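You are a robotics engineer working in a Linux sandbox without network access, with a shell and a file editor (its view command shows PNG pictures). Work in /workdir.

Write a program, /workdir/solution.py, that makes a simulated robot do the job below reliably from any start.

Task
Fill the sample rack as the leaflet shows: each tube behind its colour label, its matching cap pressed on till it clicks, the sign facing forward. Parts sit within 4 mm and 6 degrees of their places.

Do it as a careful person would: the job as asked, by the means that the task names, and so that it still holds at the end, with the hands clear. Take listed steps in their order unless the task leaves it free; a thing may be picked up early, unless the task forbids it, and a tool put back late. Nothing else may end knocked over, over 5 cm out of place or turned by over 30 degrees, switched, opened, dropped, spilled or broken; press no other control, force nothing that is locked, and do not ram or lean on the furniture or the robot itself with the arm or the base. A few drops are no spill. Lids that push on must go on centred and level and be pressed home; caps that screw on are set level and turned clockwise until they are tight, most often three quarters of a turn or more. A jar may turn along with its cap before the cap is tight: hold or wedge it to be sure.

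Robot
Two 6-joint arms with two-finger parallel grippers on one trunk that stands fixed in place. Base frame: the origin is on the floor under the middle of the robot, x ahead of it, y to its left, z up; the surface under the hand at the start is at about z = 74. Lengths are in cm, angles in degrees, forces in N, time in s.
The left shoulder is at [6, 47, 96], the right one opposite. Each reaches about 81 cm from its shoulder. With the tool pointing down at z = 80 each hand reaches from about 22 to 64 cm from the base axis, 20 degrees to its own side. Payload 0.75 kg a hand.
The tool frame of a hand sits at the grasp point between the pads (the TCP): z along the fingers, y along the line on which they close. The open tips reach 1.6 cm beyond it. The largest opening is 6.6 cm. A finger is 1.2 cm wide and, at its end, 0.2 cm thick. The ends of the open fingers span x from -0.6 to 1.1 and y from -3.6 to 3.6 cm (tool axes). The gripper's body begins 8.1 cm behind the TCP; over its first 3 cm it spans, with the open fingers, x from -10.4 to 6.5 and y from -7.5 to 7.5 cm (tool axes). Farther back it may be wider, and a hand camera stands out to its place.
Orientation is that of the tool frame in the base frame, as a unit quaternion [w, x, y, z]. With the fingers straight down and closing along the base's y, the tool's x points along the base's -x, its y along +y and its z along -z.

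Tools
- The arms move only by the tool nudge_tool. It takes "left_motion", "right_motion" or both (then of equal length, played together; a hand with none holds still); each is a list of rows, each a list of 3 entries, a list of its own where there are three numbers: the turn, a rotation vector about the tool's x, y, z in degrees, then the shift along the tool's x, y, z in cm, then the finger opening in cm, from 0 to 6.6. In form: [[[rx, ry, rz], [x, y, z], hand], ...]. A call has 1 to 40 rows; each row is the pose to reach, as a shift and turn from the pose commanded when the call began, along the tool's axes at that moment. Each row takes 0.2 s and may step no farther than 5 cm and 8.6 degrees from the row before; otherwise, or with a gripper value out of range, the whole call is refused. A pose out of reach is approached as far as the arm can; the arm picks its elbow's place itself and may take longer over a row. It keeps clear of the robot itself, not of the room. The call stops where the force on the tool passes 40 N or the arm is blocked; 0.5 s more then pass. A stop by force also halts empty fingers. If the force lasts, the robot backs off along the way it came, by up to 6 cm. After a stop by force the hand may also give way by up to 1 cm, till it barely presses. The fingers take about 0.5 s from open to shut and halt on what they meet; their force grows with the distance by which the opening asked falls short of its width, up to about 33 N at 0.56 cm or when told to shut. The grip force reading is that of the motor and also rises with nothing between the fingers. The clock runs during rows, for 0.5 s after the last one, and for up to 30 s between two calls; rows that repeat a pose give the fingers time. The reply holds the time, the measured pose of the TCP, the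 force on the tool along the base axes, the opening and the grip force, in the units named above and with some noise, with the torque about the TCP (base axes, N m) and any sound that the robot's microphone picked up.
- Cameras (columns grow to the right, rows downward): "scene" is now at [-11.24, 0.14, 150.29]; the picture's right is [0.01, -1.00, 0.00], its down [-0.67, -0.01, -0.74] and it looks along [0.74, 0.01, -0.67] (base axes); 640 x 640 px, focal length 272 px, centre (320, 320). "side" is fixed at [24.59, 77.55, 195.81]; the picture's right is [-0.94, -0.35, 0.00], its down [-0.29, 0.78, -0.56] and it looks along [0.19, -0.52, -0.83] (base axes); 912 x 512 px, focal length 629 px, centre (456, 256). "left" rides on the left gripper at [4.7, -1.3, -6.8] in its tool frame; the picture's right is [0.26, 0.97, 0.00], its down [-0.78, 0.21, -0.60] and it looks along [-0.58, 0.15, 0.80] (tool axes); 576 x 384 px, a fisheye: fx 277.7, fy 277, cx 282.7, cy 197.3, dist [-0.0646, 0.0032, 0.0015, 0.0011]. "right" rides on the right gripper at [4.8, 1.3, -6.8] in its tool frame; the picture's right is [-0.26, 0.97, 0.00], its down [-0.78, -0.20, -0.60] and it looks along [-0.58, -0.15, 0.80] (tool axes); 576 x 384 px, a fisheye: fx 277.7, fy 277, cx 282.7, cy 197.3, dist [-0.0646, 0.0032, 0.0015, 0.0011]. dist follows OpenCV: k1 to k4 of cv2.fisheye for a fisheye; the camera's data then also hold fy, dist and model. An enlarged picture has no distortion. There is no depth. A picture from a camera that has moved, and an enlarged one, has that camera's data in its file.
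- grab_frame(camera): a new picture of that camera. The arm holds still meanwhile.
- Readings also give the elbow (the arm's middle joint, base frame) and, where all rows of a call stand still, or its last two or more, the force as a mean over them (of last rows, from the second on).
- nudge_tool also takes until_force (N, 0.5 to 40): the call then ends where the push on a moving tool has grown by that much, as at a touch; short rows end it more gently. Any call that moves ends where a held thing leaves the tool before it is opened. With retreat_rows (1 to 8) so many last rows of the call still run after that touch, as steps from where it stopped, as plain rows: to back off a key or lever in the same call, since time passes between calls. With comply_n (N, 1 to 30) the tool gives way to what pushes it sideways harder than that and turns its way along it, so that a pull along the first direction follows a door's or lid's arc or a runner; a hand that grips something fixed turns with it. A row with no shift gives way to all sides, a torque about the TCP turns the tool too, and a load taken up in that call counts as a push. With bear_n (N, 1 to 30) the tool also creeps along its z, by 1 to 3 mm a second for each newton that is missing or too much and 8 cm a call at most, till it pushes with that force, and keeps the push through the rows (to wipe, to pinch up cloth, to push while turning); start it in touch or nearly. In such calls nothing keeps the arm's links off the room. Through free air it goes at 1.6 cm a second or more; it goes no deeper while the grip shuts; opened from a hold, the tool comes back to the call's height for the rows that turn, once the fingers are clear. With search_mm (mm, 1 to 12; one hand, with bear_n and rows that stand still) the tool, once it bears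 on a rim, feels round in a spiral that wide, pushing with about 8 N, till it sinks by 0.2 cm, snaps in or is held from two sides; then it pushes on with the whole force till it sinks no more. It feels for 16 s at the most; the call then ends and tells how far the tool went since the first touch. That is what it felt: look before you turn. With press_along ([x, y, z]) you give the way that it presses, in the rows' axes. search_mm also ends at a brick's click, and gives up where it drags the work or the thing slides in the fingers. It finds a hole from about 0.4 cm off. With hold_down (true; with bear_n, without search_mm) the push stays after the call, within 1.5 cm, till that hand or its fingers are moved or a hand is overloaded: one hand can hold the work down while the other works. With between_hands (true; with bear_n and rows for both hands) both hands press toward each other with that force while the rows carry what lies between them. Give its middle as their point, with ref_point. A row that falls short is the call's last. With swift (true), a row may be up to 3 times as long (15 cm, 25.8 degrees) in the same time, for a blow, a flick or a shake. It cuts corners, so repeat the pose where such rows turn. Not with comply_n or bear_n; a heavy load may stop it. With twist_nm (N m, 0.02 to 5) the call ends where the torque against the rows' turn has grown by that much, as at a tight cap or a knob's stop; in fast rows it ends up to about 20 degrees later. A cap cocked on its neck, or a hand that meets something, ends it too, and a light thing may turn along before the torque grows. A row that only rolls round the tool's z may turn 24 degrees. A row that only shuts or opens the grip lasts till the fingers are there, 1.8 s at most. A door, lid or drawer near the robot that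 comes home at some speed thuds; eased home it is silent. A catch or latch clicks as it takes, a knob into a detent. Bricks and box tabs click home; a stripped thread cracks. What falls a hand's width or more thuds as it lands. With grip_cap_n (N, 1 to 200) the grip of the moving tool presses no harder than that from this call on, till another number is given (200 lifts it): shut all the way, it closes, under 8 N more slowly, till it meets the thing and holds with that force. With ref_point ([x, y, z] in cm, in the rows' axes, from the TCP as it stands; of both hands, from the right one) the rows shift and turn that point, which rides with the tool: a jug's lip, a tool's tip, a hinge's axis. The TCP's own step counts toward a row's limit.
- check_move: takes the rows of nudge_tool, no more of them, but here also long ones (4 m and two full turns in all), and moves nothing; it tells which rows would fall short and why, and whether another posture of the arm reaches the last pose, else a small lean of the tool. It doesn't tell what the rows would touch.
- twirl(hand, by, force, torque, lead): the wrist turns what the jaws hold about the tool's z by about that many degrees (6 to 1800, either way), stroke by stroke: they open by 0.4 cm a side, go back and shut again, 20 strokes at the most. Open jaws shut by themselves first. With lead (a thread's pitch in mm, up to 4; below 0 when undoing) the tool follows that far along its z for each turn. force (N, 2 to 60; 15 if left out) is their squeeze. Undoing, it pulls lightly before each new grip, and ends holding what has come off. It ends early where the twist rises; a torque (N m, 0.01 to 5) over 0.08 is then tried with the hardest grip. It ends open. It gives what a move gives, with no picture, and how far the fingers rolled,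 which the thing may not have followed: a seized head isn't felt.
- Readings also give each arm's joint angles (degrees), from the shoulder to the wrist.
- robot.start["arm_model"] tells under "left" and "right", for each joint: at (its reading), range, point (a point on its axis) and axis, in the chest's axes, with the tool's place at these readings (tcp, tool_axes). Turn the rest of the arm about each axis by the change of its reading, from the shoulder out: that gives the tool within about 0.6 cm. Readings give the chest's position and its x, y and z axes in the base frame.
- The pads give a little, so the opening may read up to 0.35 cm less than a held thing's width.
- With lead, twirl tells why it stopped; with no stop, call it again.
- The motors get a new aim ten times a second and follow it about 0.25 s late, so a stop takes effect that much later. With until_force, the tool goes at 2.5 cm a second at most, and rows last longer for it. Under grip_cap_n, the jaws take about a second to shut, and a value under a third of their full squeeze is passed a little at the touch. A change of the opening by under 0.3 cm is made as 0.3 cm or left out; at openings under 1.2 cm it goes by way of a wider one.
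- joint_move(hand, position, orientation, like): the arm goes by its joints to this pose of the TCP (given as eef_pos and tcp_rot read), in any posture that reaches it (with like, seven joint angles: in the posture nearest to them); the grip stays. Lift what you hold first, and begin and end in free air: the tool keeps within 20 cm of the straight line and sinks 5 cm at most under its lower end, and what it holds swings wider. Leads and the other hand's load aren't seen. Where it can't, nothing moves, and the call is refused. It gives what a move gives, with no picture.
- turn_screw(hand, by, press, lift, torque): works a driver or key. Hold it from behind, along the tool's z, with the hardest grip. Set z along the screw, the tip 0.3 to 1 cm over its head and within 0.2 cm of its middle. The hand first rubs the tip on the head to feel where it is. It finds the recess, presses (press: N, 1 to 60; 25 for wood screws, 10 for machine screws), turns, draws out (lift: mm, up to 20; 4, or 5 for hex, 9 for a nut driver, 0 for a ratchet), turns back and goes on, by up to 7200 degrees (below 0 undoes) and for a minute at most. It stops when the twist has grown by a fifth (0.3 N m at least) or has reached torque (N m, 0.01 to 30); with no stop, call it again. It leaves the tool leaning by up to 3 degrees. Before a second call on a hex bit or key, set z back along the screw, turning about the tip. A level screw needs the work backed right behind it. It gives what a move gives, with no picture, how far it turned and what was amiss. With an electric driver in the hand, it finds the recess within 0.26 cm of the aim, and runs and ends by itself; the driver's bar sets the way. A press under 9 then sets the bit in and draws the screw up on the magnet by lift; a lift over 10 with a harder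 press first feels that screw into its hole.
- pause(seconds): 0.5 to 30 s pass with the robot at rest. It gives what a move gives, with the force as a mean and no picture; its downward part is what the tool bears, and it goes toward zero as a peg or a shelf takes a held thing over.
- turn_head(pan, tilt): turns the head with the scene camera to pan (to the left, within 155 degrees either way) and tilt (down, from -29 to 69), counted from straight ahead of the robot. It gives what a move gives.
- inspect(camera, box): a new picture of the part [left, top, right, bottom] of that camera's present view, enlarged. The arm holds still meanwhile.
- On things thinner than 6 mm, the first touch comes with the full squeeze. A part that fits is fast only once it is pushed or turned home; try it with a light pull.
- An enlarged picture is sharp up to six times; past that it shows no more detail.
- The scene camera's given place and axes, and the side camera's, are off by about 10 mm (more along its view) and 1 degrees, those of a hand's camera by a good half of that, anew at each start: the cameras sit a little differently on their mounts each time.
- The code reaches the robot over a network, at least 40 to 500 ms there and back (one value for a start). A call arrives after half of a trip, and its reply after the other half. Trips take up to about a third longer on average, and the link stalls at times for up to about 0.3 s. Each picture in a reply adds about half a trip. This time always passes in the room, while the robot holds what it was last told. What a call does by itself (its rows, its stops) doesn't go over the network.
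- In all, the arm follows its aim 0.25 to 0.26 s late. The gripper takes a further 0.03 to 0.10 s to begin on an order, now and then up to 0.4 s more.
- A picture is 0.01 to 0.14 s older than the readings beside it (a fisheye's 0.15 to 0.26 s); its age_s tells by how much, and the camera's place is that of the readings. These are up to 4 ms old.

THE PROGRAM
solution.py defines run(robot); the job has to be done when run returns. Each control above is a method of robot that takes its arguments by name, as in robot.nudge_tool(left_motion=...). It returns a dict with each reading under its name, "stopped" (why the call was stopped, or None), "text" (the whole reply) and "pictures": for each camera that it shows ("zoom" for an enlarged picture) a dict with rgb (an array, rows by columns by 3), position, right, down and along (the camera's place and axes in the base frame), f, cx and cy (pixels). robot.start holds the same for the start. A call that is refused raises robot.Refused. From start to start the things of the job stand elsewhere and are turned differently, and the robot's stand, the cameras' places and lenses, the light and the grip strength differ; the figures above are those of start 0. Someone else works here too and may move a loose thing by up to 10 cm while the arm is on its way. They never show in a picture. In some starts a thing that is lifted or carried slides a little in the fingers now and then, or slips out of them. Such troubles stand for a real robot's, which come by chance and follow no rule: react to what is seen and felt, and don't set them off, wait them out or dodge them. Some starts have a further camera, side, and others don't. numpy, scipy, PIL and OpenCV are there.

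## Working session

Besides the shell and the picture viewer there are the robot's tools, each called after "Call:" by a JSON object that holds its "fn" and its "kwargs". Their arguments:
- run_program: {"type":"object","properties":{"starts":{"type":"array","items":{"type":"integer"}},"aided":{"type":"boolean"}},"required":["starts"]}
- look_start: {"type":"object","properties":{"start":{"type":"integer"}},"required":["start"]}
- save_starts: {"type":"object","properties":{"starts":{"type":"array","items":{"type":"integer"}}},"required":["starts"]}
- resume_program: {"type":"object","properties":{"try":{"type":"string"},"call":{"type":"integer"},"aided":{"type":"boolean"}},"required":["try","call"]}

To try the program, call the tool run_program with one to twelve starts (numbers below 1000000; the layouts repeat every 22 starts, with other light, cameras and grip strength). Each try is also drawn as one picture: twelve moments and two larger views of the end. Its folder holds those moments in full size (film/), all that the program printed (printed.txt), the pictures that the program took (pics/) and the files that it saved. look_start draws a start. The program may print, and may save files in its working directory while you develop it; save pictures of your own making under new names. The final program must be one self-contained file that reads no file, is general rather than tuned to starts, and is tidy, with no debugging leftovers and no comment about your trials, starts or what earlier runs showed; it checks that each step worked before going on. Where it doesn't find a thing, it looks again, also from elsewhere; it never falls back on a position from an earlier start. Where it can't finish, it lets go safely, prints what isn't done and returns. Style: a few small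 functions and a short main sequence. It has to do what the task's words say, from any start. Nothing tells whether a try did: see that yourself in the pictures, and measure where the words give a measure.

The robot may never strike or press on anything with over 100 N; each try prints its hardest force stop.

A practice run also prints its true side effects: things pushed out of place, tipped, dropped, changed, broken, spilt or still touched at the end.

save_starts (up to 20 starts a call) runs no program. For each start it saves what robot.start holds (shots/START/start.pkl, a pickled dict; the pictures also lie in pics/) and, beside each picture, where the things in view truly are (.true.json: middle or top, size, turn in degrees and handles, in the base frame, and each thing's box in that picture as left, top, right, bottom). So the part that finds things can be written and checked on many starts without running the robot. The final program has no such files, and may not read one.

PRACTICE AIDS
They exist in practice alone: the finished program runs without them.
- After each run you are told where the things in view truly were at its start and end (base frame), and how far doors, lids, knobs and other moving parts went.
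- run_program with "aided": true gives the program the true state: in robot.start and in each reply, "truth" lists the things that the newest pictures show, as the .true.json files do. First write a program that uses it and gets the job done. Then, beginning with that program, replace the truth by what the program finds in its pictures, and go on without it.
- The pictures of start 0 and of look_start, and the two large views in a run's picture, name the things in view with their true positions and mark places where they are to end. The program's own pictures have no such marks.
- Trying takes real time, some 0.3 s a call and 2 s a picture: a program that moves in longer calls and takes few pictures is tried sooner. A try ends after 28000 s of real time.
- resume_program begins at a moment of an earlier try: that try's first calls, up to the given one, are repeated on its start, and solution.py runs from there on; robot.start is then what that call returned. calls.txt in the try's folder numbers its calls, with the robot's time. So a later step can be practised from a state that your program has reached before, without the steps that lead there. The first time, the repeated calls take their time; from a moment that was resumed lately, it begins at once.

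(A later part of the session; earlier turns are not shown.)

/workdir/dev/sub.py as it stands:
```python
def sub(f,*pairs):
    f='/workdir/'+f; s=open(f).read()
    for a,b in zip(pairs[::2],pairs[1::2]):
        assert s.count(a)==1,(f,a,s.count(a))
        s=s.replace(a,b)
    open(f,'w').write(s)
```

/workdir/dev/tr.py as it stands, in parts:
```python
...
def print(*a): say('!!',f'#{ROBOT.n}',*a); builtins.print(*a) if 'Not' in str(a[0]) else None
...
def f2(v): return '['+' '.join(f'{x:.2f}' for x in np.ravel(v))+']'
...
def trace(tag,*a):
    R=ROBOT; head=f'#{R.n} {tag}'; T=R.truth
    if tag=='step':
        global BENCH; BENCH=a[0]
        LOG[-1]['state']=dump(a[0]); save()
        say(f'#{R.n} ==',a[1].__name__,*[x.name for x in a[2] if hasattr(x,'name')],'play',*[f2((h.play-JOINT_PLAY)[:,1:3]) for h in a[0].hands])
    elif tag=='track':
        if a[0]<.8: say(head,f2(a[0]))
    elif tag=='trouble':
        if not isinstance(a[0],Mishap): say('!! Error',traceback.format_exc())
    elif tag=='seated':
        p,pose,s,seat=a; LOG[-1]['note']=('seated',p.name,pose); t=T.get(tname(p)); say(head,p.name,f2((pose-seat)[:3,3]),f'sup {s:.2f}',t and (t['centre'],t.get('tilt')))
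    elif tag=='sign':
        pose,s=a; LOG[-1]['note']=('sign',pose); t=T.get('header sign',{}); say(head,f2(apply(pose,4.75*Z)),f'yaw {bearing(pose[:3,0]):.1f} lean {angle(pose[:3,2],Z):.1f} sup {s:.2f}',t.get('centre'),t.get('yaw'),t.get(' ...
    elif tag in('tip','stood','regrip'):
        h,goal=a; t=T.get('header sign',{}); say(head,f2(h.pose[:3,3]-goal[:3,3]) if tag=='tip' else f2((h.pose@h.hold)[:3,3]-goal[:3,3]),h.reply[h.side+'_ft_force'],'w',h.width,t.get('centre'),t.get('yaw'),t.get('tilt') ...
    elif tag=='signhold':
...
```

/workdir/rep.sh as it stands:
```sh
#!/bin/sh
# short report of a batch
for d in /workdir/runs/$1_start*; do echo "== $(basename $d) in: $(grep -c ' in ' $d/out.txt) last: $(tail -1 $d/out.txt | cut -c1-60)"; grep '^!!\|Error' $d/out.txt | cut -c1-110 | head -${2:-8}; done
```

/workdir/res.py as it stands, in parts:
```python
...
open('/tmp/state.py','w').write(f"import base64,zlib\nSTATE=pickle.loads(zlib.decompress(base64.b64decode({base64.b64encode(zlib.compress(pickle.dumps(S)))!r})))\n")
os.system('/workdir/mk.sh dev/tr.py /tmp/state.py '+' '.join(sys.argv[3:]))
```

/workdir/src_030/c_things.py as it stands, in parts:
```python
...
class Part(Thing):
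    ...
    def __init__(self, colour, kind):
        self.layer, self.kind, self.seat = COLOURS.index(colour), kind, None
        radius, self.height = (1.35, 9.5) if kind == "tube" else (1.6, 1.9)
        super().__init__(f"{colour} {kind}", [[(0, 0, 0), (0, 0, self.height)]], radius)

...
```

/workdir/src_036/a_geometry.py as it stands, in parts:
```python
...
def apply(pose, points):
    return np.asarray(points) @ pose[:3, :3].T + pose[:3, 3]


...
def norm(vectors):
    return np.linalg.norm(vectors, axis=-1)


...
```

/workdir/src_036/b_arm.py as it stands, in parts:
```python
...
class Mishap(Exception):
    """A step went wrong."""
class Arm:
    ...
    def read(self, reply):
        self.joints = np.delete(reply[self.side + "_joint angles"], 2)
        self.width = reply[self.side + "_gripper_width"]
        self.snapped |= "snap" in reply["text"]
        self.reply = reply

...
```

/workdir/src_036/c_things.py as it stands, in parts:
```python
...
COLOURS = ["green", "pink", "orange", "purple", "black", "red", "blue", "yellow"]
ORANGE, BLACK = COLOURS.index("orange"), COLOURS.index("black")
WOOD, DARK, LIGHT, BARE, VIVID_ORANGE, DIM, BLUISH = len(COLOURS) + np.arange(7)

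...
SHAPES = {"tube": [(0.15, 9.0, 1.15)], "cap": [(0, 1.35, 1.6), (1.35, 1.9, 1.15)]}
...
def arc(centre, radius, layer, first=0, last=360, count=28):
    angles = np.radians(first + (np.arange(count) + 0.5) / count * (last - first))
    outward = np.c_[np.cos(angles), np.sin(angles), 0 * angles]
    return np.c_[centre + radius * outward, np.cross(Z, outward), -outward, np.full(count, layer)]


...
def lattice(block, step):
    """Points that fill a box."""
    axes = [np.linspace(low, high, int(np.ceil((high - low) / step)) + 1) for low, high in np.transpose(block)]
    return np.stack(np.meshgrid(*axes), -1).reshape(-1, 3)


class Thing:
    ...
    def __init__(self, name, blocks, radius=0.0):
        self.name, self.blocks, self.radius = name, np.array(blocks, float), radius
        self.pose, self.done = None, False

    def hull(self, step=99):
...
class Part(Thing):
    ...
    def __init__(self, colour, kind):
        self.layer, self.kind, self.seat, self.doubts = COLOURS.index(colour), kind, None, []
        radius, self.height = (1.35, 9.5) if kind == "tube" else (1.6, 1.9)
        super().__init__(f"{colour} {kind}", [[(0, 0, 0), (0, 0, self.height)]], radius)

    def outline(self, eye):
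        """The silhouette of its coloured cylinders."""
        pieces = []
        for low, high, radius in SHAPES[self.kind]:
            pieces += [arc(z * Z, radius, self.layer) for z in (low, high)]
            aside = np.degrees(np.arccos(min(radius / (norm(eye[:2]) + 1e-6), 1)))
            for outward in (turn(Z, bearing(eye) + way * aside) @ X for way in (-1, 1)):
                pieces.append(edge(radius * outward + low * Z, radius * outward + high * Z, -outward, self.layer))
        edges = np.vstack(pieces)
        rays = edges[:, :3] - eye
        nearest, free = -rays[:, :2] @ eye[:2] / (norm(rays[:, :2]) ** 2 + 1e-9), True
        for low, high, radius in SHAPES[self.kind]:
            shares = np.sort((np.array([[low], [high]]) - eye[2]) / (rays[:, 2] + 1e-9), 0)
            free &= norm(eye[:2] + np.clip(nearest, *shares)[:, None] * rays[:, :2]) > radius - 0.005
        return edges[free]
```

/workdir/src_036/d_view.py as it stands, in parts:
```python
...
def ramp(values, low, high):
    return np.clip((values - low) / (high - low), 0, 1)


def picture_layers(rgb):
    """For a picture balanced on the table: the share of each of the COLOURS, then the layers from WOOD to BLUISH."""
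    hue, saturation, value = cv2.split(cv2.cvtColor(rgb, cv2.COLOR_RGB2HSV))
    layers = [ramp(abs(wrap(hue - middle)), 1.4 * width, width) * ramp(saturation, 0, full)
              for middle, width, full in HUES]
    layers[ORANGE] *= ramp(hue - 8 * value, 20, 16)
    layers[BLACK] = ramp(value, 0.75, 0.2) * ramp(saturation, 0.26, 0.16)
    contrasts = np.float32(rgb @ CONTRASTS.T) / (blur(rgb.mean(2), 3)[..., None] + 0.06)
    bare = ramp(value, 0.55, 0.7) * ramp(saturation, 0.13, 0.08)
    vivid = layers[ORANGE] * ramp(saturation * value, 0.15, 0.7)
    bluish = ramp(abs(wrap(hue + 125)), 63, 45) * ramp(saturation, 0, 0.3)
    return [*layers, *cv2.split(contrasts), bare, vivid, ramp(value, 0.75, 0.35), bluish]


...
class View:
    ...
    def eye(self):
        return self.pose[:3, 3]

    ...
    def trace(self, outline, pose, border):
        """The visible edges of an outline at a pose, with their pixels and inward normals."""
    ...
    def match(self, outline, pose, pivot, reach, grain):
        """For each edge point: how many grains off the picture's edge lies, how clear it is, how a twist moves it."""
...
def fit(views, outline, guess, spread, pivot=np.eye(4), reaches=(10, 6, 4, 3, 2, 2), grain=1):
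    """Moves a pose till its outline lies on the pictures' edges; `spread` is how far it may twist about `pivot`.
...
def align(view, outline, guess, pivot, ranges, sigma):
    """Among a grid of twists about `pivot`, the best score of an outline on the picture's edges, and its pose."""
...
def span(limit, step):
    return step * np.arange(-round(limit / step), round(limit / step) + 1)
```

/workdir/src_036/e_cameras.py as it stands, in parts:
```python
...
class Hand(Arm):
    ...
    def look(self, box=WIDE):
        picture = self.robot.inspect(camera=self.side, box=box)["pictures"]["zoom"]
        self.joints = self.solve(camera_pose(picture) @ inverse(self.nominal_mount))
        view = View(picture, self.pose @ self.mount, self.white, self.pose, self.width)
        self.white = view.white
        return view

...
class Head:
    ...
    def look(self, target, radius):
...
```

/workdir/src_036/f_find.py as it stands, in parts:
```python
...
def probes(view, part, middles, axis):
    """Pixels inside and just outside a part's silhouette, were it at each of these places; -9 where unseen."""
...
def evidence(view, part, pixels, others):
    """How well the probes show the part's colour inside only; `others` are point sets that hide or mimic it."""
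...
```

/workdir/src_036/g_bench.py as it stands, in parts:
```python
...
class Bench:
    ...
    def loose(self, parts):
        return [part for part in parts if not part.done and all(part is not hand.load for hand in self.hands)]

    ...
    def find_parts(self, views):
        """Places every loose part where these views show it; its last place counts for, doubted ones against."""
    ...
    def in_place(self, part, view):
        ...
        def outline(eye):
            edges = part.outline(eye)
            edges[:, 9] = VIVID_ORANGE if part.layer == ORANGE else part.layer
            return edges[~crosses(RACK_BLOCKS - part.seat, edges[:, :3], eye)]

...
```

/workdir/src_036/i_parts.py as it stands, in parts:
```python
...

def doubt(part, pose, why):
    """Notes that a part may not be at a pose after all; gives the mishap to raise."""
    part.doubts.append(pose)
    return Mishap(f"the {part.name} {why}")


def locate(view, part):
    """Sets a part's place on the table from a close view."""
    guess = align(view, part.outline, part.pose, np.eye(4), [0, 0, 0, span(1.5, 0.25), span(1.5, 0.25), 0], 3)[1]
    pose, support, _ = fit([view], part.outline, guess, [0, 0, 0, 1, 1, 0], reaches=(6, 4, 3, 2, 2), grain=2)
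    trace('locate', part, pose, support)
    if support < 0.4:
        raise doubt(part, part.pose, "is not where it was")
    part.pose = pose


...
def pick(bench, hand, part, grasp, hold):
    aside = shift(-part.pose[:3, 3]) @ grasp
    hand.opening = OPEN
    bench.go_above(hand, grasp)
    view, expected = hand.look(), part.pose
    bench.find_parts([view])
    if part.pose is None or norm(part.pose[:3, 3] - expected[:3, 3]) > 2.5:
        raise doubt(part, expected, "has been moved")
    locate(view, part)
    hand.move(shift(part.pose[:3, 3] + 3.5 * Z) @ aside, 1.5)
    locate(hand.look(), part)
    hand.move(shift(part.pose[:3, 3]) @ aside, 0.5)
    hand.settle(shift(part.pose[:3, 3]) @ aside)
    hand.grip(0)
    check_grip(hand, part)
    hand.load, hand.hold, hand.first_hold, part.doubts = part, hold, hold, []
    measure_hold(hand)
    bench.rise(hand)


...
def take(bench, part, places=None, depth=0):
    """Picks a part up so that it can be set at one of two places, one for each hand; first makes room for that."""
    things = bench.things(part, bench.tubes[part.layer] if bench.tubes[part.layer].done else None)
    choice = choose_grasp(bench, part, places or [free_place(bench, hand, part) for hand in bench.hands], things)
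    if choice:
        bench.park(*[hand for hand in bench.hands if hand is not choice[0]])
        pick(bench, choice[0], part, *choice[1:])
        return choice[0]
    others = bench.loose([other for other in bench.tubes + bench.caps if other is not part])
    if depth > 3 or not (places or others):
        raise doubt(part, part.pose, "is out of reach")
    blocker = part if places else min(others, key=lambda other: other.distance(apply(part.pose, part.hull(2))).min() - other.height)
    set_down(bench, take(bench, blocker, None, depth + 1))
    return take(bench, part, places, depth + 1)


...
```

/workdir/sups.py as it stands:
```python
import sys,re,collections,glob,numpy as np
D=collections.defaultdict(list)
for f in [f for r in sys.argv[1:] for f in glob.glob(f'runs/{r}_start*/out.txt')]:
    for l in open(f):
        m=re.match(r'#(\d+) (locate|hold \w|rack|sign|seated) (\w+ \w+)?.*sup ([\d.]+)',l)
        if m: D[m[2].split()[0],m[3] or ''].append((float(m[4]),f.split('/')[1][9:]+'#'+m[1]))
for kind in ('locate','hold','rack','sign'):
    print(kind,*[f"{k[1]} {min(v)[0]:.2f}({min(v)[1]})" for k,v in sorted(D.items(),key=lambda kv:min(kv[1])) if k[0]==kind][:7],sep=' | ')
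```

```bash
cd /workdir && python - <<'EOF'
exec(open('dev/sub.py').read())
sub('src/c_things.py',
"WOOD, DARK, LIGHT, BARE, VIVID_ORANGE, DIM, BLUISH = len(COLOURS) + np.arange(7)",
"WOOD, DARK, LIGHT, BARE, VIVID_ORANGE, GREY, DIM, BLUISH = len(COLOURS) + np.arange(8)",
"        self.pose, self.done = None, False\n","        self.pose, self.done, self.doubts = None, False, []\n",
"self.layer, self.kind, self.seat, self.doubts = COLOURS.index(colour), kind, None, []","self.layer, self.kind, self.seat = COLOURS.index(colour), kind, None",
'''    def outline(self, eye):
        """The silhouette of its coloured cylinders."""
        pieces = []
        for low, high, radius in SHAPES[self.kind]:
            pieces += [arc(z * Z, radius, self.layer) for z in (low, high)]
''','''    def outline(self, eye, instead={}):
        """The silhouette of its coloured cylinders; `instead` names layers that show some colours better."""
        pieces, layer = [], instead.get(self.layer, self.layer)
        for low, high, radius in SHAPES[self.kind]:
            pieces += [arc(z * Z, radius, layer) for z in (low, high)]
''',
"-outward, self.layer))","-outward, layer))")
sub('src/d_view.py',
'''    layers[BLACK] = ramp(value, 0.75, 0.2) * ramp(saturation, 0.26, 0.16)
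''','''    layers[BLACK], grey = (ramp(value, light, light - 0.55) * ramp(saturation, 0.26, 0.16) for light in (0.75, 0.85))
''',
"bare, vivid, ramp(value","bare, vivid, grey, ramp(value")
sub('src/g_bench.py',
'''            edges = part.outline(eye)
            edges[:, 9] = VIVID_ORANGE if part.layer == ORANGE else part.layer
''','''            edges = part.outline(eye, {ORANGE: VIVID_ORANGE})
''')
sub('src/i_parts.py',
'''def doubt(part, pose, why):
    """Notes that a part may not be at a pose after all; gives the mishap to raise."""
    part.doubts.append(pose)
    return Mishap(f"the {part.name} {why}")


def locate(view, part):
    """Sets a part's place on the table from a close view."""
    guess = align(view, part.outline, part.pose, np.eye(4), [0, 0, 0, span(1.5, 0.25), span(1.5, 0.25), 0], 3)[1]
    pose, support, _ = fit([view], part.outline, guess, [0, 0, 0, 1, 1, 0], reaches=(6, 4, 3, 2, 2), grain=2)
    trace('locate', part, pose, support)
    if support < 0.4:
        raise doubt(part, part.pose, "is not where it was")
    part.pose = pose
''','''def doubt(thing, why):
    """Notes that a thing may not be in its place after all; gives the mishap to raise."""
    thing.doubts.append(thing.pose)
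    return Mishap(f"the {thing.name} {why}")


def check_unmoved(bench, view):
    """Raises a mishap if a close view shows that a part or the rack has been moved."""
    for part in bench.loose(bench.tubes + bench.caps):
        middles = apply(part.pose, lattice([(-1.5, -1.5, part.height / 2), (1.5, 1.5, part.height / 2)], 0.5))
        shown = evidence(view, part, probes(view, part, middles, Z), []).max()
        trace('shown', part, shown)
        if not part.doubts and shown < -0.5:
            raise doubt(part, "has been moved")
    edges = view.trace(bench.rack_edges, bench.rack.pose, 18)[0]
    support = fit([view], bench.rack_edges, bench.rack.pose, [0.5, 0.5, 1, 0.5, 0.5, 0.3], reaches=(16, 10, 6, 4, 3, 2))[1]
    trace('near', len(edges), support)


def locate(bench, view, part, least):
    """Sets a part's place on the table from a close view that shows at least some share of its outline."""
    def outline(eye):
        return part.outline(eye, {BLACK: GREY})

    check_unmoved(bench, view)
    guess = align(view, outline, part.pose, np.eye(4), [0, 0, 0, span(1.5, 0.25), span(1.5, 0.25), 0], 3)[1]
    pose, support, _ = fit([view], outline, guess, [0, 0, 0, 1, 1, 0], reaches=(6, 4, 3, 2, 2), grain=2)
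    trace('locate', part, pose, support)
    if support < least:
        raise doubt(part, "is not where it was")
    part.pose = pose
''',
'''    view, expected = hand.look(), part.pose
    bench.find_parts([view])
    if part.pose is None or norm(part.pose[:3, 3] - expected[:3, 3]) > 2.5:
        raise doubt(part, expected, "has been moved")
    locate(view, part)
''','''    locate(bench, hand.look(), part, 0.35)
''',
"    locate(hand.look(), part)\n","    locate(bench, hand.look(), part, 0.45)\n",
'raise doubt(part, part.pose, "is out of reach")','raise doubt(part, "is out of reach")')
sub('dev/tr.py',"    elif tag=='trouble':","""    elif tag=='shown':
        if a[1]<-.2: say(head,a[0].name,f2(a[1]))
    elif tag=='near':
        if a[0]>20: say(head,a[0],f2(a[1]))
    elif tag=='trouble':""")
EOF
python sups.py 036 | cut -c1-200; python - <<'EOF'
import glob,re
for nm in('tube','cap'):
    A=[];B=[]
    for f in glob.glob('/workdir/runs/03[06]_start*/out.txt'):
        last=None
        for l in open(f):
            m=re.match(r'#(\d+) locate (\w+) (\w+) .*moved \[(\S+) (\S+)\] sup (\S+)',l)
            if m and m[3]==nm: (B if last==m[2] else A).append((float(m[6]),m[2],max(abs(float(m[4])),abs(float(m[5])))))
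            last=m and m[2]
    print(nm,len(A),sorted(A)[:6],sorted(B)[:8],'moved',sorted(a[2] for a in A)[-6:])
EOF
```

```text
locate | green cap 0.00(36#102) | black tube 0.48(27#443) | pink tube 0.55(46#340) | red tube 0.58(44#608) | purple tube 0.58(46#398) | blue tube 0.68(48#86) | yellow tube 0.69(48#701)
hold | blue tube 0.25(42#673) | green tube 0.32(42#357) | pink tube 0.38(49#285) | orange tube 0.42(42#74) | black cap 0.43(36#593) | red tube 0.44(37#99) | purple tube 0.50(37#386)
rack |  0.30(44#861)
sign |  0.56(42#848)
tube 211 [(0.24, 'orange', 1.26), (0.25, 'orange', 1.24), (0.25, 'orange', 1.26), (0.25, 'orange', 1.27), (0.27, 'orange', 1.22), (0.27, 'orange', 1.22)] [(0.51, 'black', 0.11), (0.55, 'pink', 0.02), (0.55, 'pink', 0.07), (0.55, 'pink', 0.2), (0.56, 'pink', 0.13), (0.58, 'pink', 0.08), (0.59, 'red', 0.03), (0.6, 'pink', 0.2)] moved [1.26, 1.26, 1.27, 1.29, 1.29, 1.34]
cap 214 [(0.85, 'black', 0.17), (0.88, 'black', 0.53), (0.91, 'black', 0.11), (0.91, 'black', 0.28), (0.92, 'black', 0.4), (0.94, 'black', 0.08)] [(0.0, 'green', 1.5), (0.0, 'yellow', 1.5), (0.71, 'black', 0.26), (0.76, 'black', 0.14), (0.81, 'black', 0.15), (0.82, 'black', 0.02), (0.83, 'black', 0.08), (0.86, 'black', 0.13)] moved [0.45, 0.47, 0.49, 0.53, 0.54, 0.57]
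```

```bash
cd /workdir && python - <<'EOF'
exec(open('dev/sub.py').read())
sub('src/i_parts.py',
'''def locate(bench, view, part, least):
    """Sets a part's place on the table from a close view that shows at least some share of its outline."""''',
'''def locate(bench, view, part):
    """Sets a part's place on the table from a close view."""''',
"[0, 0, 0, span(1.5, 0.25), span(1.5, 0.25), 0], 3)[1]\n    pose, support, _ = fit([view], outline","[0, 0, 0, span(2.5, 0.25), span(2.5, 0.25), 0], 3)[1]\n    pose, support, _ = fit([view], outline",
"if support < least:","if support < 0.35:",
"part, 0.35)","part)","part, 0.45)","part)")
EOF
./mk.sh dev/tr.py; cat dev/layouts.py | head -30
```

```text
import json,glob,numpy as np
def layout(n):
    d={}
    for f in sorted(glob.glob(f'/workdir/shots/{n}/pics/*.true.json')):
        for t in json.load(open(f))['things']: d[t['name']]=t
    return d
```

Call:
{"fn": "run_program", "kwargs": {"starts": [47,48,51,52,53,54,55,56,57,58], "aided": true}}

```text
start 47: the program ran to its end; ended at 1203 s after 790 calls; force stops 0; side effects: none; picture: runs/037_start47/film.png
truly, at the start (base frame, cm): sample rack middle [61.9, -9.2, 79.9], turned -99.0 degrees; black button tube middle [56.8, 30.2, 78.8], turned 147.0 degrees; red button tube middle [46.6, -24.4, 78.8], turned -110.0 degrees; blue button tube middle [61.3, 20.0, 78.8], turned -88.0 degrees; yellow button tube middle [54.5, -31.4, 78.8], turned -88.0 degrees; green button tube middle [53.4, 23.6, 78.8], turned -55.0 degrees; pink button tube middle [52.6, -47.3, 78.8], turned -88.0 degrees; orange button tube middle [62.1, 11.6, 78.8], turned -85.0 degrees; purple button tube middle [63.6, -39.0, 78.8], turned -94.0 degrees; header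 sign middle [72.8, 18.2, 79.2], turned -76.0 degrees; black tube cap middle [51.6, -40.4, 75.0], turned 111.0 degrees; red tube cap middle [35.4, 12.9, 75.0], turned 21.0 degrees; blue tube cap middle [37.2, -45.8, 75.0], turned -147.0 degrees; yellow tube cap middle [39.2, -0.6, 75.0], turned -73.0 degrees; green tube cap middle [43.9, -32.0, 75.0], turned 60.0 degrees; pink tube cap middle [44.4, 20.4, 75.0], turned -41.0 degrees
truly, at the end (base frame, cm): sample rack middle [36.9, -1.7, 79.9], turned -89.0 degrees; black button tube middle [32.1, 9.6, 79.8], turned 158.0 degrees; red button tube middle [32.4, 3.0, 79.8], turned 170.0 degrees; blue button tube middle [32.5, -3.4, 79.8], turned -76.0 degrees; yellow button tube middle [32.5, -10.0, 79.8], turned -76.0 degrees; green button tube middle [38.6, 6.6, 83.0], turned -57.0 degrees; pink button tube middle [38.7, -0.1, 83.0], turned -77.0 degrees; orange button tube middle [38.9, -6.5, 83.0], turned -49.0 degrees; purple button tube middle [39.1, -13.0, 83.0], turned -76.0 degrees; header sign middle [43.1, -1.4, 88.7], turned -89.0 degrees; black tube cap middle [32.1, 9.6, 84.4], turned 101.0 degrees; red tube cap middle [32.4, 3.0, 84.4], turned 51.0 degrees; blue tube cap middle [32.5, -3.4, 84.4], turned -46.0 degrees; yellow tube cap middle [32.5, -10.0, 84.4], turned 118.0 degrees; green tube cap middle [38.6, 6.6, 87.6], turned 39.0 degrees; pink tube cap middle [38.7, -0.1, 87.6], turned -10.0 degrees

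start 48: the program ran to its end; ended at 1496 s after 980 calls; force stops 0; side effects: none; picture: runs/037_start48/film.png
truly, at the start (base frame, cm): sample rack middle [62.2, 14.3, 79.9], turned 2.0 degrees; black button tube middle [60.5, 42.1, 78.8], turned -57.0 degrees; red button tube middle [63.4, -14.9, 78.8], turned -90.0 degrees; blue button tube middle [43.3, 23.7, 78.8], turned -71.0 degrees; yellow button tube middle [59.3, -28.9, 78.8], turned 52.0 degrees; green button tube middle [59.8, 36.7, 78.8], turned -110.0 degrees; pink button tube middle [58.5, -17.9, 78.8], turned -97.0 degrees; orange button tube middle [41.2, 17.0, 78.8], turned -67.0 degrees; purple button tube middle [42.4, -4.9, 78.8], turned -125.0 degrees; header sign middle [73.4, 34.5, 79.2], turned -122.0 degrees; black tube cap middle [58.0, -12.5, 75.0], turned 75.0 degrees; red tube cap middle [39.2, 30.1, 75.0], turned -3.0 degrees; blue tube cap middle [34.8, -20.2, 75.0], turned 54.0 degrees; yellow tube cap middle [48.9, 26.1, 75.0], turned -120.0 degrees; green tube cap middle [32.1, -0.9, 75.0], turned 60.0 degrees; pink tube cap middle [50.7, 34.7, 75.0], turned -88.0 degrees
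truly, at the end (base frame, cm): sample rack middle [36.8, -1.9, 79.9], turned -88.0 degrees; black button tube middle [32.0, 9.4, 79.8], turned -70.0 degrees; red button tube middle [32.2, 2.8, 79.8], turned -123.0 degrees; blue button tube middle [32.4, -3.6, 79.8], turned -42.0 degrees; yellow button tube middle [32.5, -10.1, 79.8], turned 57.0 degrees; green button tube middle [38.5, 6.3, 83.0], turned -168.0 degrees; pink button tube middle [38.7, -0.2, 83.0], turned -100.0 degrees; orange button tube middle [38.8, -6.6, 83.0], turned 170.0 degrees; purple button tube middle [39.1, -13.2, 83.0], turned -142.0 degrees; header sign middle [43.2, -1.7, 88.7], turned -88.0 degrees; black tube cap middle [32.0, 9.4, 84.4], turned -85.0 degrees; red tube cap middle [32.2, 2.8, 84.4], turned 26.0 degrees; blue tube cap middle [32.4, -3.6, 84.4], turned -6.0 degrees; yellow tube cap middle [32.5, -10.1, 84.4], turned 169.0 degrees; green tube cap middle [38.5, 6.3, 87.6], turned 97.0 degrees; pink tube cap middle [38.7, -0.2, 87.6], turned -89.0 degrees

start 51: the program ran to its end; ended at 1338 s after 819 calls; force stops 0; side effects: none; picture: runs/037_start51/film.png
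truly, at the start (base frame, cm): sample rack middle [54.4, -0.1, 79.9], turned -96.0 degrees; black button tube middle [62.2, 27.5, 78.8], turned -89.0 degrees; red button tube middle [65.6, -22.7, 78.8], turned -66.0 degrees; blue button tube middle [59.7, 32.5, 78.8], turned -76.0 degrees; yellow button tube middle [52.1, -36.1, 78.8], turned 3.0 degrees; green button tube middle [53.4, 29.8, 78.8], turned -119.0 degrees; pink button tube middle [65.0, -31.8, 78.8], turned 16.0 degrees; orange button tube middle [61.6, 22.1, 78.8], turned -118.0 degrees; purple button tube middle [52.5, -29.0, 78.8], turned -114.0 degrees; header sign middle [77.7, 27.5, 79.2], turned -111.0 degrees; black tube cap middle [36.4, -24.4, 75.0], turned 117.0 degrees; red tube cap middle [38.5, 28.9, 75.0], turned -15.0 degrees; blue tube cap middle [57.8, -33.6, 75.0], turned -7.0 degrees; yellow tube cap middle [41.0, 16.0, 75.0], turned -83.0 degrees; green tube cap middle [50.2, -23.2, 75.0], turned 107.0 degrees; pink tube cap middle [47.1, 32.7, 75.0], turned -16.0 degrees
truly, at the end (base frame, cm): sample rack middle [37.1, -0.8, 79.9], turned -87.0 degrees; black button tube middle [32.1, 10.3, 79.8], turned -49.0 degrees; red button tube middle [32.3, 3.9, 79.8], turned -59.0 degrees; blue button tube middle [32.6, -2.6, 79.8], turned -69.0 degrees; yellow button tube middle [32.9, -9.0, 79.8], turned 0.0 degrees; green button tube middle [38.6, 7.4, 83.0], turned -113.0 degrees; pink button tube middle [38.9, 0.9, 83.0], turned 36.0 degrees; orange button tube middle [39.2, -5.5, 83.0], turned -162.0 degrees; purple button tube middle [39.6, -12.1, 83.0], turned -53.0 degrees; header sign middle [43.4, -0.6, 88.7], turned -87.0 degrees; black tube cap middle [32.1,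 10.3, 84.4], turned 67.0 degrees; red tube cap middle [32.3, 3.9, 84.4], turned 5.0 degrees; blue tube cap middle [32.6, -2.6, 84.4], turned -5.0 degrees; yellow tube cap middle [32.9, -9.0, 84.4], turned -134.0 degrees; green tube cap middle [38.6, 7.4, 87.6], turned 131.0 degrees; pink tube cap middle [38.9, 0.9, 87.6], turned -30.0 degrees

start 52: the program ran to its end; ended at 1255 s after 867 calls; force stops 0; side effects: none; picture: runs/037_start52/film.png
truly, at the start (base frame, cm): sample rack middle [60.0, -10.4, 79.9], turned -102.0 degrees; black button tube middle [59.3, 24.6, 78.8], turned -80.0 degrees; red button tube middle [63.5, -34.0, 78.8], turned -67.0 degrees; blue button tube middle [58.8, 17.3, 78.8], turned -15.0 degrees; yellow button tube middle [52.5, -44.8, 78.8], turned 134.0 degrees; green button tube middle [52.3, 17.5, 78.8], turned -86.0 degrees; pink button tube middle [63.7, -43.0, 78.8], turned -84.0 degrees; orange button tube middle [51.1, 11.4, 78.8], turned -75.0 degrees; purple button tube middle [58.4, -37.2, 78.8], turned -59.0 degrees; header sign middle [66.7, 19.9, 79.2], turned -96.0 degrees; black tube cap middle [52.7, -30.2, 75.0], turned 109.0 degrees; red tube cap middle [51.1, 28.1, 75.0], turned 8.0 degrees; blue tube cap middle [32.3, -39.3, 75.0], turned -170.0 degrees; yellow tube cap middle [44.8, 2.1, 75.0], turned -118.0 degrees; green tube cap middle [41.5, -22.1, 75.0], turned 47.0 degrees; pink tube cap middle [35.4, 11.9, 75.0], turned -33.0 degrees
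truly, at the end (base frame, cm): sample rack middle [35.1, -2.0, 79.9], turned -84.0 degrees; black button tube middle [29.5, 8.8, 79.8], turned -39.0 degrees; red button tube middle [30.1, 2.3, 79.8], turned -49.0 degrees; blue button tube middle [30.8, -4.0, 79.8], turned 16.0 degrees; yellow button tube middle [31.5, -10.5, 79.8], turned 177.0 degrees; green button tube middle [36.2, 6.3, 83.0], turned -58.0 degrees; pink button tube middle [36.8, -0.2, 83.0], turned -95.0 degrees; orange button tube middle [37.5, -6.6, 83.0], turned -29.0 degrees; purple button tube middle [38.3, -13.2, 83.0], turned -51.0 degrees; header sign middle [41.3, -1.3, 88.7], turned -84.0 degrees; black tube cap middle [29.5, 8.8, 84.4], turned 169.0 degrees; red tube cap middle [30.1, 2.3, 84.4], turned -22.0 degrees; blue tube cap middle [30.8, -4.0, 84.4], turned 179.0 degrees; yellow tube cap middle [31.5, -10.5, 84.4], turned 92.0 degrees; green tube cap middle [36.2, 6.3, 87.6], turned 85.0 degrees; pink tube cap middle [36.8, -0.2, 87.6], turned -34.0 degrees

start 53: the program ran to its end; ended at 1498 s after 805 calls; force stops 0; side effects: none; picture: runs/037_start53/film.png
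truly, at the start (base frame, cm): sample rack middle [55.4, 1.4, 79.9], turned -94.0 degrees; black button tube middle [58.3, 38.0, 78.8], turned -128.0 degrees; red button tube middle [61.9, -26.5, 78.8], turned 12.0 degrees; blue button tube middle [60.1, 21.5, 78.8], turned -57.0 degrees; yellow button tube middle [62.3, -38.5, 78.8], turned -72.0 degrees; green button tube middle [66.1, 37.1, 78.8], turned -120.0 degrees; pink button tube middle [59.0, -32.8, 78.8], turned -110.0 degrees; orange button tube middle [43.0, 7.2, 78.8], turned -100.0 degrees; purple button tube middle [56.8, -19.5, 78.8], turned -76.0 degrees; header sign middle [77.4, 23.0, 79.2], turned -127.0 degrees; black tube cap middle [56.1, -26.2, 75.0], turned 62.0 degrees; red tube cap middle [45.7, 35.5, 75.0], turned -39.0 degrees; blue tube cap middle [37.6, -33.8, 75.0], turned 80.0 degrees; yellow tube cap middle [34.0, 12.6, 75.0], turned -91.0 degrees; green tube cap middle [42.3, -10.0, 75.0], turned 47.0 degrees; pink tube cap middle [40.4, 22.3, 75.0], turned -115.0 degrees
truly, at the end (base frame, cm): sample rack middle [35.7, -2.0, 79.9], turned -90.0 degrees; black button tube middle [31.2, 9.4, 79.8], turned -121.0 degrees; red button tube middle [31.3, 2.9, 79.8], turned 19.0 degrees; blue button tube middle [31.2, -3.6, 79.8], turned -49.0 degrees; yellow button tube middle [31.3, -10.1, 79.8], turned -57.0 degrees; green button tube middle [37.7, 6.2, 83.0], turned -147.0 degrees; pink button tube middle [37.6, -0.4, 83.0], turned -78.0 degrees; orange button tube middle [37.7, -6.9, 83.0], turned -145.0 degrees; purple button tube middle [37.7, -13.3, 83.0], turned -69.0 degrees; header sign middle [42.0, -1.8, 88.7], turned -90.0 degrees; black tube cap middle [31.2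, 9.4, 84.4], turned 93.0 degrees; red tube cap middle [31.3, 2.9, 84.4], turned -58.0 degrees; blue tube cap middle [31.2, -3.6, 84.4], turned 151.0 degrees; yellow tube cap middle [31.3, -10.1, 84.4], turned -153.0 degrees; green tube cap middle [37.7, 6.2, 87.6], turned 66.0 degrees; pink tube cap middle [37.6, -0.4, 87.6], turned -164.0 degrees

start 54: the program ran to its end; ended at 1553 s after 830 calls; force stops 0; side effects: none; picture: runs/037_start54/film.png
truly, at the start (base frame, cm): sample rack middle [60.3, 10.1, 79.9], turned -77.0 degrees; black button tube middle [58.8, 52.9, 78.8], turned -101.0 degrees; red button tube middle [43.4, -4.3, 78.8], turned -77.0 degrees; blue button tube middle [56.5, 36.6, 78.8], turned -87.0 degrees; yellow button tube middle [58.3, -27.0, 78.8], turned -57.0 degrees; green button tube middle [61.8, 45.0, 78.8], turned 106.0 degrees; pink button tube middle [55.0, -33.3, 78.8], turned -94.0 degrees; orange button tube middle [46.7, 21.2, 78.8], turned -87.0 degrees; purple button tube middle [60.9, -15.6, 78.8], turned 77.0 degrees; header sign middle [76.3, 38.8, 79.2], turned -87.0 degrees; black tube cap middle [39.2, -18.0, 75.0], turned 130.0 degrees; red tube cap middle [50.0, 48.8, 75.0], turned 25.0 degrees; blue tube cap middle [38.9, -31.4, 75.0], turned 46.0 degrees; yellow tube cap middle [43.6, 29.6, 75.0], turned -101.0 degrees; green tube cap middle [51.4, -16.8, 75.0], turned 63.0 degrees; pink tube cap middle [44.7, 37.5, 75.0], turned -29.0 degrees
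truly, at the end (base frame, cm): sample rack middle [37.2, -0.4, 79.9], turned -93.0 degrees; black button tube middle [33.3, 11.2, 79.8], turned -122.0 degrees; red button tube middle [33.0, 4.7, 79.8], turned -15.0 degrees; blue button tube middle [32.7, -1.7, 79.8], turned -81.0 degrees; yellow button tube middle [32.2, -8.3, 79.8], turned -47.0 degrees; green button tube middle [39.4, 7.7, 83.0], turned 80.0 degrees; pink button tube middle [39.1, 1.1, 83.0], turned -103.0 degrees; orange button tube middle [38.8, -5.3, 83.0], turned -106.0 degrees; purple button tube middle [38.6, -11.8, 83.0], turned 70.0 degrees; header sign middle [43.5, -0.9, 88.7], turned -93.0 degrees; black tube cap middle [33.3, 11.2, 84.4], turned 168.0 degrees; red tube cap middle [33.0, 4.7, 84.4], turned -6.0 degrees; blue tube cap middle [32.7, -1.7, 84.4], turned 105.0 degrees; yellow tube cap middle [32.2, -8.3, 84.4], turned -80.0 degrees; green tube cap middle [39.4, 7.7, 87.6], turned 3.0 degrees; pink tube cap middle [39.1, 1.1, 87.6], turned -29.0 degrees

start 55: the program ran to its end; ended at 1700 s after 893 calls; force stops 0; side effects: none; picture: runs/037_start55/film.png
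truly, at the start (base frame, cm): sample rack middle [56.2, -1.5, 79.9], turned -92.0 degrees; black button tube middle [63.2, 43.3, 78.8], turned -76.0 degrees; red button tube middle [57.3, -20.4, 78.8], turned -95.0 degrees; blue button tube middle [52.6, 26.6, 78.8], turned -88.0 degrees; yellow button tube middle [58.3, -33.3, 78.8], turned -83.0 degrees; green button tube middle [52.1, 37.8, 78.8], turned -121.0 degrees; pink button tube middle [54.6, -37.8, 78.8], turned -3.0 degrees; orange button tube middle [55.8, 21.9, 78.8], turned -104.0 degrees; purple button tube middle [51.7, -27.4, 78.8], turned -110.0 degrees; header sign middle [62.0, 29.5, 79.2], turned -89.0 degrees; black tube cap middle [33.2, -18.6, 75.0], turned 107.0 degrees; red tube cap middle [40.1, 32.4, 75.0], turned -48.0 degrees; blue tube cap middle [35.3, -39.5, 75.0], turned -145.0 degrees; yellow tube cap middle [41.5, 17.8, 75.0], turned -104.0 degrees; green tube cap middle [39.6, -16.2, 75.0], turned 67.0 degrees; pink tube cap middle [34.8, 23.6, 75.0], turned 131.0 degrees
truly, at the end (base frame, cm): sample rack middle [37.0, -1.2, 79.9], turned -87.0 degrees; black button tube middle [31.8, 9.9, 79.8], turned -13.0 degrees; red button tube middle [32.3, 3.3, 79.8], turned -121.0 degrees; blue button tube middle [32.6, -3.1, 79.8], turned -77.0 degrees; yellow button tube middle [32.9, -9.6, 79.8], turned -61.0 degrees; green button tube middle [38.5, 7.1, 83.0], turned -111.0 degrees; pink button tube middle [38.8, 0.5, 83.0], turned 4.0 degrees; orange button tube middle [39.1, -5.9, 83.0], turned -77.0 degrees; purple button tube middle [39.6, -12.5, 83.0], turned -98.0 degrees; header sign middle [43.3, -0.8, 88.7], turned -87.0 degrees; black tube cap middle [31.8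, 9.9, 84.4], turned 57.0 degrees; red tube cap middle [32.3, 3.3, 84.4], turned -28.0 degrees; blue tube cap middle [32.6, -3.1, 84.4], turned -145.0 degrees; yellow tube cap middle [32.9, -9.6, 84.4], turned -162.0 degrees; green tube cap middle [38.5, 7.1, 87.6], turned 94.0 degrees; pink tube cap middle [38.8, 0.5, 87.6], turned 70.0 degrees

start 56: the program ran to its end; ended at 1367 s after 886 calls; force stops 0; side effects: none; picture: runs/037_start56/film.png
truly, at the start (base frame, cm): sample rack middle [58.6, -10.9, 79.9], turned -90.0 degrees; black button tube middle [40.2, 22.6, 78.8], turned -100.0 degrees; red button tube middle [43.1, -24.6, 78.8], turned -67.0 degrees; blue button tube middle [62.1, 12.1, 78.8], turned -111.0 degrees; yellow button tube middle [61.0, -41.5, 78.8], turned -122.0 degrees; green button tube middle [59.8, 20.3, 78.8], turned -96.0 degrees; pink button tube middle [54.1, -52.6, 78.8], turned -63.0 degrees; orange button tube middle [53.4, 9.8, 78.8], turned -111.0 degrees; purple button tube middle [64.3, -32.0, 78.8], turned -56.0 degrees; header sign middle [72.8, 17.9, 79.2], turned -129.0 degrees; black tube cap middle [32.8, -25.1, 75.0], turned 143.0 degrees; red tube cap middle [51.6, 26.6, 75.0], turned -4.0 degrees; blue tube cap middle [33.9, -38.3, 75.0], turned 146.0 degrees; yellow tube cap middle [47.2, 4.5, 75.0], turned -56.0 degrees; green tube cap middle [40.6, -30.2, 75.0], turned 57.0 degrees; pink tube cap middle [38.9, 8.5, 75.0], turned -179.0 degrees
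truly, at the end (base frame, cm): sample rack middle [36.0, -2.0, 79.9], turned -92.0 degrees; black button tube middle [32.0, 9.5, 79.8], turned -81.0 degrees; red button tube middle [31.7, 3.0, 79.8], turned -9.0 degrees; blue button tube middle [31.5, -3.4, 79.8], turned -80.0 degrees; yellow button tube middle [31.2, -9.9, 79.8], turned -104.0 degrees; green button tube middle [38.2, 6.1, 83.0], turned -77.0 degrees; pink button tube middle [37.9, -0.5, 83.0], turned -36.0 degrees; orange button tube middle [37.7, -7.0, 83.0], turned -177.0 degrees; purple button tube middle [37.6, -13.4, 83.0], turned -59.0 degrees; header sign middle [42.3, -2.1, 88.7], turned -92.0 degrees; black tube cap middle [32.0, 9.5, 84.4], turned 45.0 degrees; red tube cap middle [31.7, 3.0, 84.4], turned 10.0 degrees; blue tube cap middle [31.5, -3.4, 84.4], turned -124.0 degrees; yellow tube cap middle [31.2, -9.9, 84.4], turned -67.0 degrees; green tube cap middle [38.2, 6.1, 87.6], turned 17.0 degrees; pink tube cap middle [37.9, -0.5, 87.6], turned -149.0 degrees

start 57: the program ran to its end; ended at 1338 s after 768 calls; force stops 0; side effects: none; picture: runs/037_start57/film.png
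truly, at the start (base frame, cm): sample rack middle [50.9, -0.6, 79.9], turned 155.0 degrees; black button tube middle [61.9, 42.3, 78.8], turned -117.0 degrees; red button tube middle [58.4, -23.6, 78.8], turned -122.0 degrees; blue button tube middle [61.2, 17.0, 78.8], turned 106.0 degrees; yellow button tube middle [58.5, -31.4, 78.8], turned 101.0 degrees; green button tube middle [57.9, 31.1, 78.8], turned -90.0 degrees; pink button tube middle [50.9, -34.7, 78.8], turned -73.0 degrees; orange button tube middle [51.5, 21.2, 78.8], turned -117.0 degrees; purple button tube middle [52.7, -17.9, 78.8], turned -107.0 degrees; header sign middle [66.7, 30.9, 79.2], turned -88.0 degrees; black tube cap middle [39.6, -27.7, 75.0], turned 120.0 degrees; red tube cap middle [35.1, 32.9, 75.0], turned -34.0 degrees; blue tube cap middle [41.6, -39.5, 75.0], turned -151.0 degrees; yellow tube cap middle [38.0, 18.9, 75.0], turned -30.0 degrees; green tube cap middle [51.4, -24.0, 75.0], turned 93.0 degrees; pink tube cap middle [47.2, 33.0, 75.0], turned -24.0 degrees
truly, at the end (base frame, cm): sample rack middle [37.4, -1.3, 79.9], turned -89.0 degrees; black button tube middle [32.7, 10.0, 79.8], turned -124.0 degrees; red button tube middle [32.8, 3.5, 79.8], turned -147.0 degrees; blue button tube middle [33.0, -2.9, 79.8], turned 125.0 degrees; yellow button tube middle [33.0, -9.5, 79.8], turned 111.0 degrees; green button tube middle [39.2, 7.0, 83.0], turned -80.0 degrees; pink button tube middle [39.2, 0.3, 83.0], turned -77.0 degrees; orange button tube middle [39.4, -6.1, 83.0], turned -78.0 degrees; purple button tube middle [39.5, -12.6, 83.0], turned -144.0 degrees; header sign middle [43.6, -1.1, 88.7], turned -89.0 degrees; black tube cap middle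 [32.7, 10.0, 84.4], turned 70.0 degrees; red tube cap middle [32.8, 3.5, 84.4], turned -15.0 degrees; blue tube cap middle [33.0, -2.9, 84.4], turned 168.0 degrees; yellow tube cap middle [33.0, -9.5, 84.4], turned -41.0 degrees; green tube cap middle [39.2, 7.0, 87.6], turned 123.0 degrees; pink tube cap middle [39.2, 0.3, 87.6], turned -103.0 degrees

start 58: the program ran to its end; ended at 1325 s after 773 calls; force stops 0; side effects: none; picture: runs/037_start58/film.png
truly, at the start (base frame, cm): sample rack middle [56.5, -0.7, 79.9], turned -100.0 degrees; black button tube middle [58.0, 44.9, 78.8], turned -177.0 degrees; red button tube middle [63.5, -24.3, 78.8], turned -66.0 degrees; blue button tube middle [53.7, 27.9, 78.8], turned -55.0 degrees; yellow button tube middle [58.2, -31.6, 78.8], turned -67.0 degrees; green button tube middle [52.5, 34.2, 78.8], turned -79.0 degrees; pink button tube middle [58.1, -40.6, 78.8], turned -115.0 degrees; orange button tube middle [42.8, 12.5, 78.8], turned -70.0 degrees; purple button tube middle [41.1, -13.3, 78.8], turned -119.0 degrees; header sign middle [63.6, 32.8, 79.2], turned -65.0 degrees; black tube cap middle [55.4, -25.2, 75.0], turned 118.0 degrees; red tube cap middle [36.3, 28.8, 75.0], turned 15.0 degrees; blue tube cap middle [34.8, -40.1, 75.0], turned -155.0 degrees; yellow tube cap middle [42.2, 20.6, 75.0], turned -88.0 degrees; green tube cap middle [47.8, -20.9, 75.0], turned 66.0 degrees; pink tube cap middle [46.7, 30.3, 75.0], turned -63.0 degrees
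truly, at the end (base frame, cm): sample rack middle [35.6, -1.1, 79.9], turned -91.0 degrees; black button tube middle [31.2, 10.4, 79.8], turned -157.0 degrees; red button tube middle [31.2, 3.8, 79.8], turned -58.0 degrees; blue button tube middle [31.1, -2.6, 79.8], turned -51.0 degrees; yellow button tube middle [31.0, -9.1, 79.8], turned -57.0 degrees; green button tube middle [37.6, 7.0, 83.0], turned -54.0 degrees; pink button tube middle [37.5, 0.5, 83.0], turned -96.0 degrees; orange button tube middle [37.5, -5.9, 83.0], turned -70.0 degrees; purple button tube middle [37.5, -12.5, 83.0], turned -125.0 degrees; header sign middle [41.9, -1.0, 88.7], turned -91.0 degrees; black tube cap middle [31.2, 10.4, 84.4], turned 147.0 degrees; red tube cap middle [31.2, 3.8, 84.4], turned 26.0 degrees; blue tube cap middle [31.1, -2.6, 84.4], turned 144.0 degrees; yellow tube cap middle [31.0, -9.1, 84.4], turned -38.0 degrees; green tube cap middle [37.6, 7.0, 87.6], turned 148.0 degrees; pink tube cap middle [37.5, 0.5, 87.6], turned -94.0 degrees
```

```bash
cd /workdir && ./rep.sh 037 && python sups.py 037 | cut -c1-220; grep -h ' shown ' runs/037_start*/out.txt | awk '{print $5,$3,$4}' | sort | tail -12; python - <<'EOF'
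import glob,re,numpy as np
A=[]
for f in glob.glob('/workdir/runs/037_start*/out.txt'):
    for l in open(f):
        m=re.match(r'#(\d+) near (\d+) \[(\S+)\]',l)
        if m: A.append((float(m[3]),int(m[2]),f[23:25],int(m[1])))
print(len(A)); 
for lo,hi in((20,40),(40,60),(60,100),(100,150),(150,999)):
    B=sorted(a for a in A if lo<a[1]<=hi); print(lo,hi,len(B),B[:7])
EOF
grep -n 'near\|locate\|^!!\|survey' runs/037_start48/out.txt | sed -n 1,24p | cut -c1-150
```

```text
== 037_start47 in: 17 last: !! #790 The rack is filled.
!! #86 the yellow cap has been moved
!! #790 The rack is filled.
== 037_start48 in: 18 last: !! #980 The rack is filled.
!! #703 the red tube has slid in the fingers
!! #980 The rack is filled.
== 037_start51 in: 22 last: !! #819 The rack is filled.
!! #746 the sign does not go into its slot
!! #819 The rack is filled.
== 037_start52 in: 17 last: !! #867 The rack is filled.
!! #867 The rack is filled.
== 037_start53 in: 17 last: !! #805 The rack is filled.
!! #455 the purple cap has been moved
!! #805 The rack is filled.
== 037_start54 in: 17 last: !! #830 The rack is filled.
!! #151 the black cap has been moved
!! #189 the fingers missed the rack's hole
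!! #830 The rack is filled.
== 037_start55 in: 25 last: !! #893 The rack is filled.
!! #760 the sign does not go into its slot
!! #825 the sign does not go into its slot
!! #893 The rack is filled.
== 037_start56 in: 17 last: !! #886 The rack is filled.
!! #57 the hands have seen too little of the rack
!! #436 the black tube has been moved
!! #732 the red cap has been moved
!! #886 The rack is filled.
== 037_start57 in: 17 last: !! #768 The rack is filled.
!! #768 The rack is filled.
== 037_start58 in: 17 last: !! #773 The rack is filled.
!! #684 the yellow cap has been moved
!! #773 The rack is filled.
locate | black tube 0.43(56#584) | purple tube 0.53(53#326) | red tube 0.59(48#687) | pink tube 0.60(53#266) | black cap 0.69(54#149) | green tube 0.70(52#169) | orange tube 0.70(55#293)
hold | pink tube 0.35(51#209) | red tube 0.39(48#697) | blue tube 0.39(48#759) | green tube 0.46(52#307) | black cap 0.48(48#260) | purple tube 0.50(56#408) | black tube 0.58(52#560)
rack |  0.30(51#742)
sign |  0.35(51#716)
[-0.22] red cap
[-0.25] black tube
[-0.25] black tube
[-0.25] orange cap
[-0.26] orange cap
[-0.54] black tube
[-0.61] black tube
[-0.89] yellow cap
[-0.90] black cap
[-0.90] yellow cap
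[-1.00] purple cap
[-1.00] red cap
126
20 40 15 [(0.78, 37, '55', 107), (0.82, 21, '58', 624), (0.87, 30, '57', 324), (0.93, 27, '47', 393), (0.94, 28, '51', 288), (0.94, 32, '53', 393), (0.95, 23, '53', 423)]
40 60 13 [(0.74, 58, '48', 809), (0.8, 50, '56', 122), (0.84, 60, '58', 656), (0.87, 42, '51', 560), (0.87, 54, '57', 83), (0.9, 59, '56', 809), (0.91, 42, '55', 388)]
60 100 17 [(0.55, 78, '57', 600), (0.62, 92, '57', 660), (0.8, 61, '48', 811), (0.83, 84, '53', 469), (0.87, 82, '56', 449), (0.9, 82, '57', 104), (0.91, 92, '48', 65)]
100 150 10 [(0.78, 146, '51', 392), (0.84, 116, '54', 460), (0.85, 139, '48', 248), (0.89, 145, '56', 744), (0.93, 119, '54', 381), (0.96, 148, '47', 126), (0.97, 123, '48', 63)]
150 999 71 [(0.54, 211, '56', 447), (0.57, 212, '56', 434), (0.68, 195, '57', 598), (0.69, 236, '53', 467), (0.76, 539, '56', 167), (0.77, 222, '58', 654), (0.78, 194, '47', 513)]
6:#61 survey 3 rack [61.68 14.69] 2.1 true [62.20 14.30] 2 yellow cap [76.00 -22.80 74.00] true [48.9, 26.1, 75.0] tilt 0
7:#63 near 123 [0.97]
8:#63 locate orange tube [40.51 17.41] moved [0.21 0.31] sup 1.00 vs true [-0.69 0.41]
9:#65 near 92 [0.91]
10:#65 locate orange tube [40.51 17.41] moved [-0.00 -0.00] sup 1.00 vs true [-0.69 0.41]
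13:#83 survey 3 rack [61.68 14.69] 2.1 true [62.20 14.30] 2 yellow cap [76.00 -22.80 74.00] true [48.9, 26.1, 75.0] tilt 0
14:#85 near 275 [0.98]
15:#85 locate blue tube [42.59 24.05] moved [0.19 -0.05] sup 0.98 vs true [-0.71 0.35]
16:#87 near 206 [0.97]
17:#87 locate blue tube [42.58 24.13] moved [-0.01 0.08] sup 0.97 vs true [-0.72 0.43]
20:#104 survey 3 rack [61.68 14.69] 2.1 true [62.20 14.30] 2
33:#126 survey 3 rack [50.40 15.15] 6.6 true [51.00 14.80] 6
34:#128 near 387 [0.85]
35:#128 locate purple tube [41.78 -4.62] moved [0.08 -0.02] sup 0.85 vs true [-0.62 0.28]
36:#130 near 362 [0.87]
37:#130 locate purple tube [41.74 -4.59] moved [-0.04 0.03] sup 0.73 vs true [-0.66 0.31]
40:#150 survey 3 rack [50.40 15.15] 6.6 true [51.00 14.80] 6
41:#152 near 438 [0.87]
42:#152 locate green cap [31.48 -0.54] moved [0.28 -0.14] sup 1.00 vs true [-0.62 0.36]
43:#154 near 198 [0.93]
44:#154 locate green cap [31.41 -0.59] moved [-0.07 -0.05] sup 1.00 vs true [-0.69 0.31]
47:#177 survey 3 rack [50.40 15.15] 6.6 true [51.00 14.80] 6
62:#201 survey 3 rack [41.84 4.69] -15.1 true [42.40 4.40] -15
63:#203 near 57 [0.96]
```

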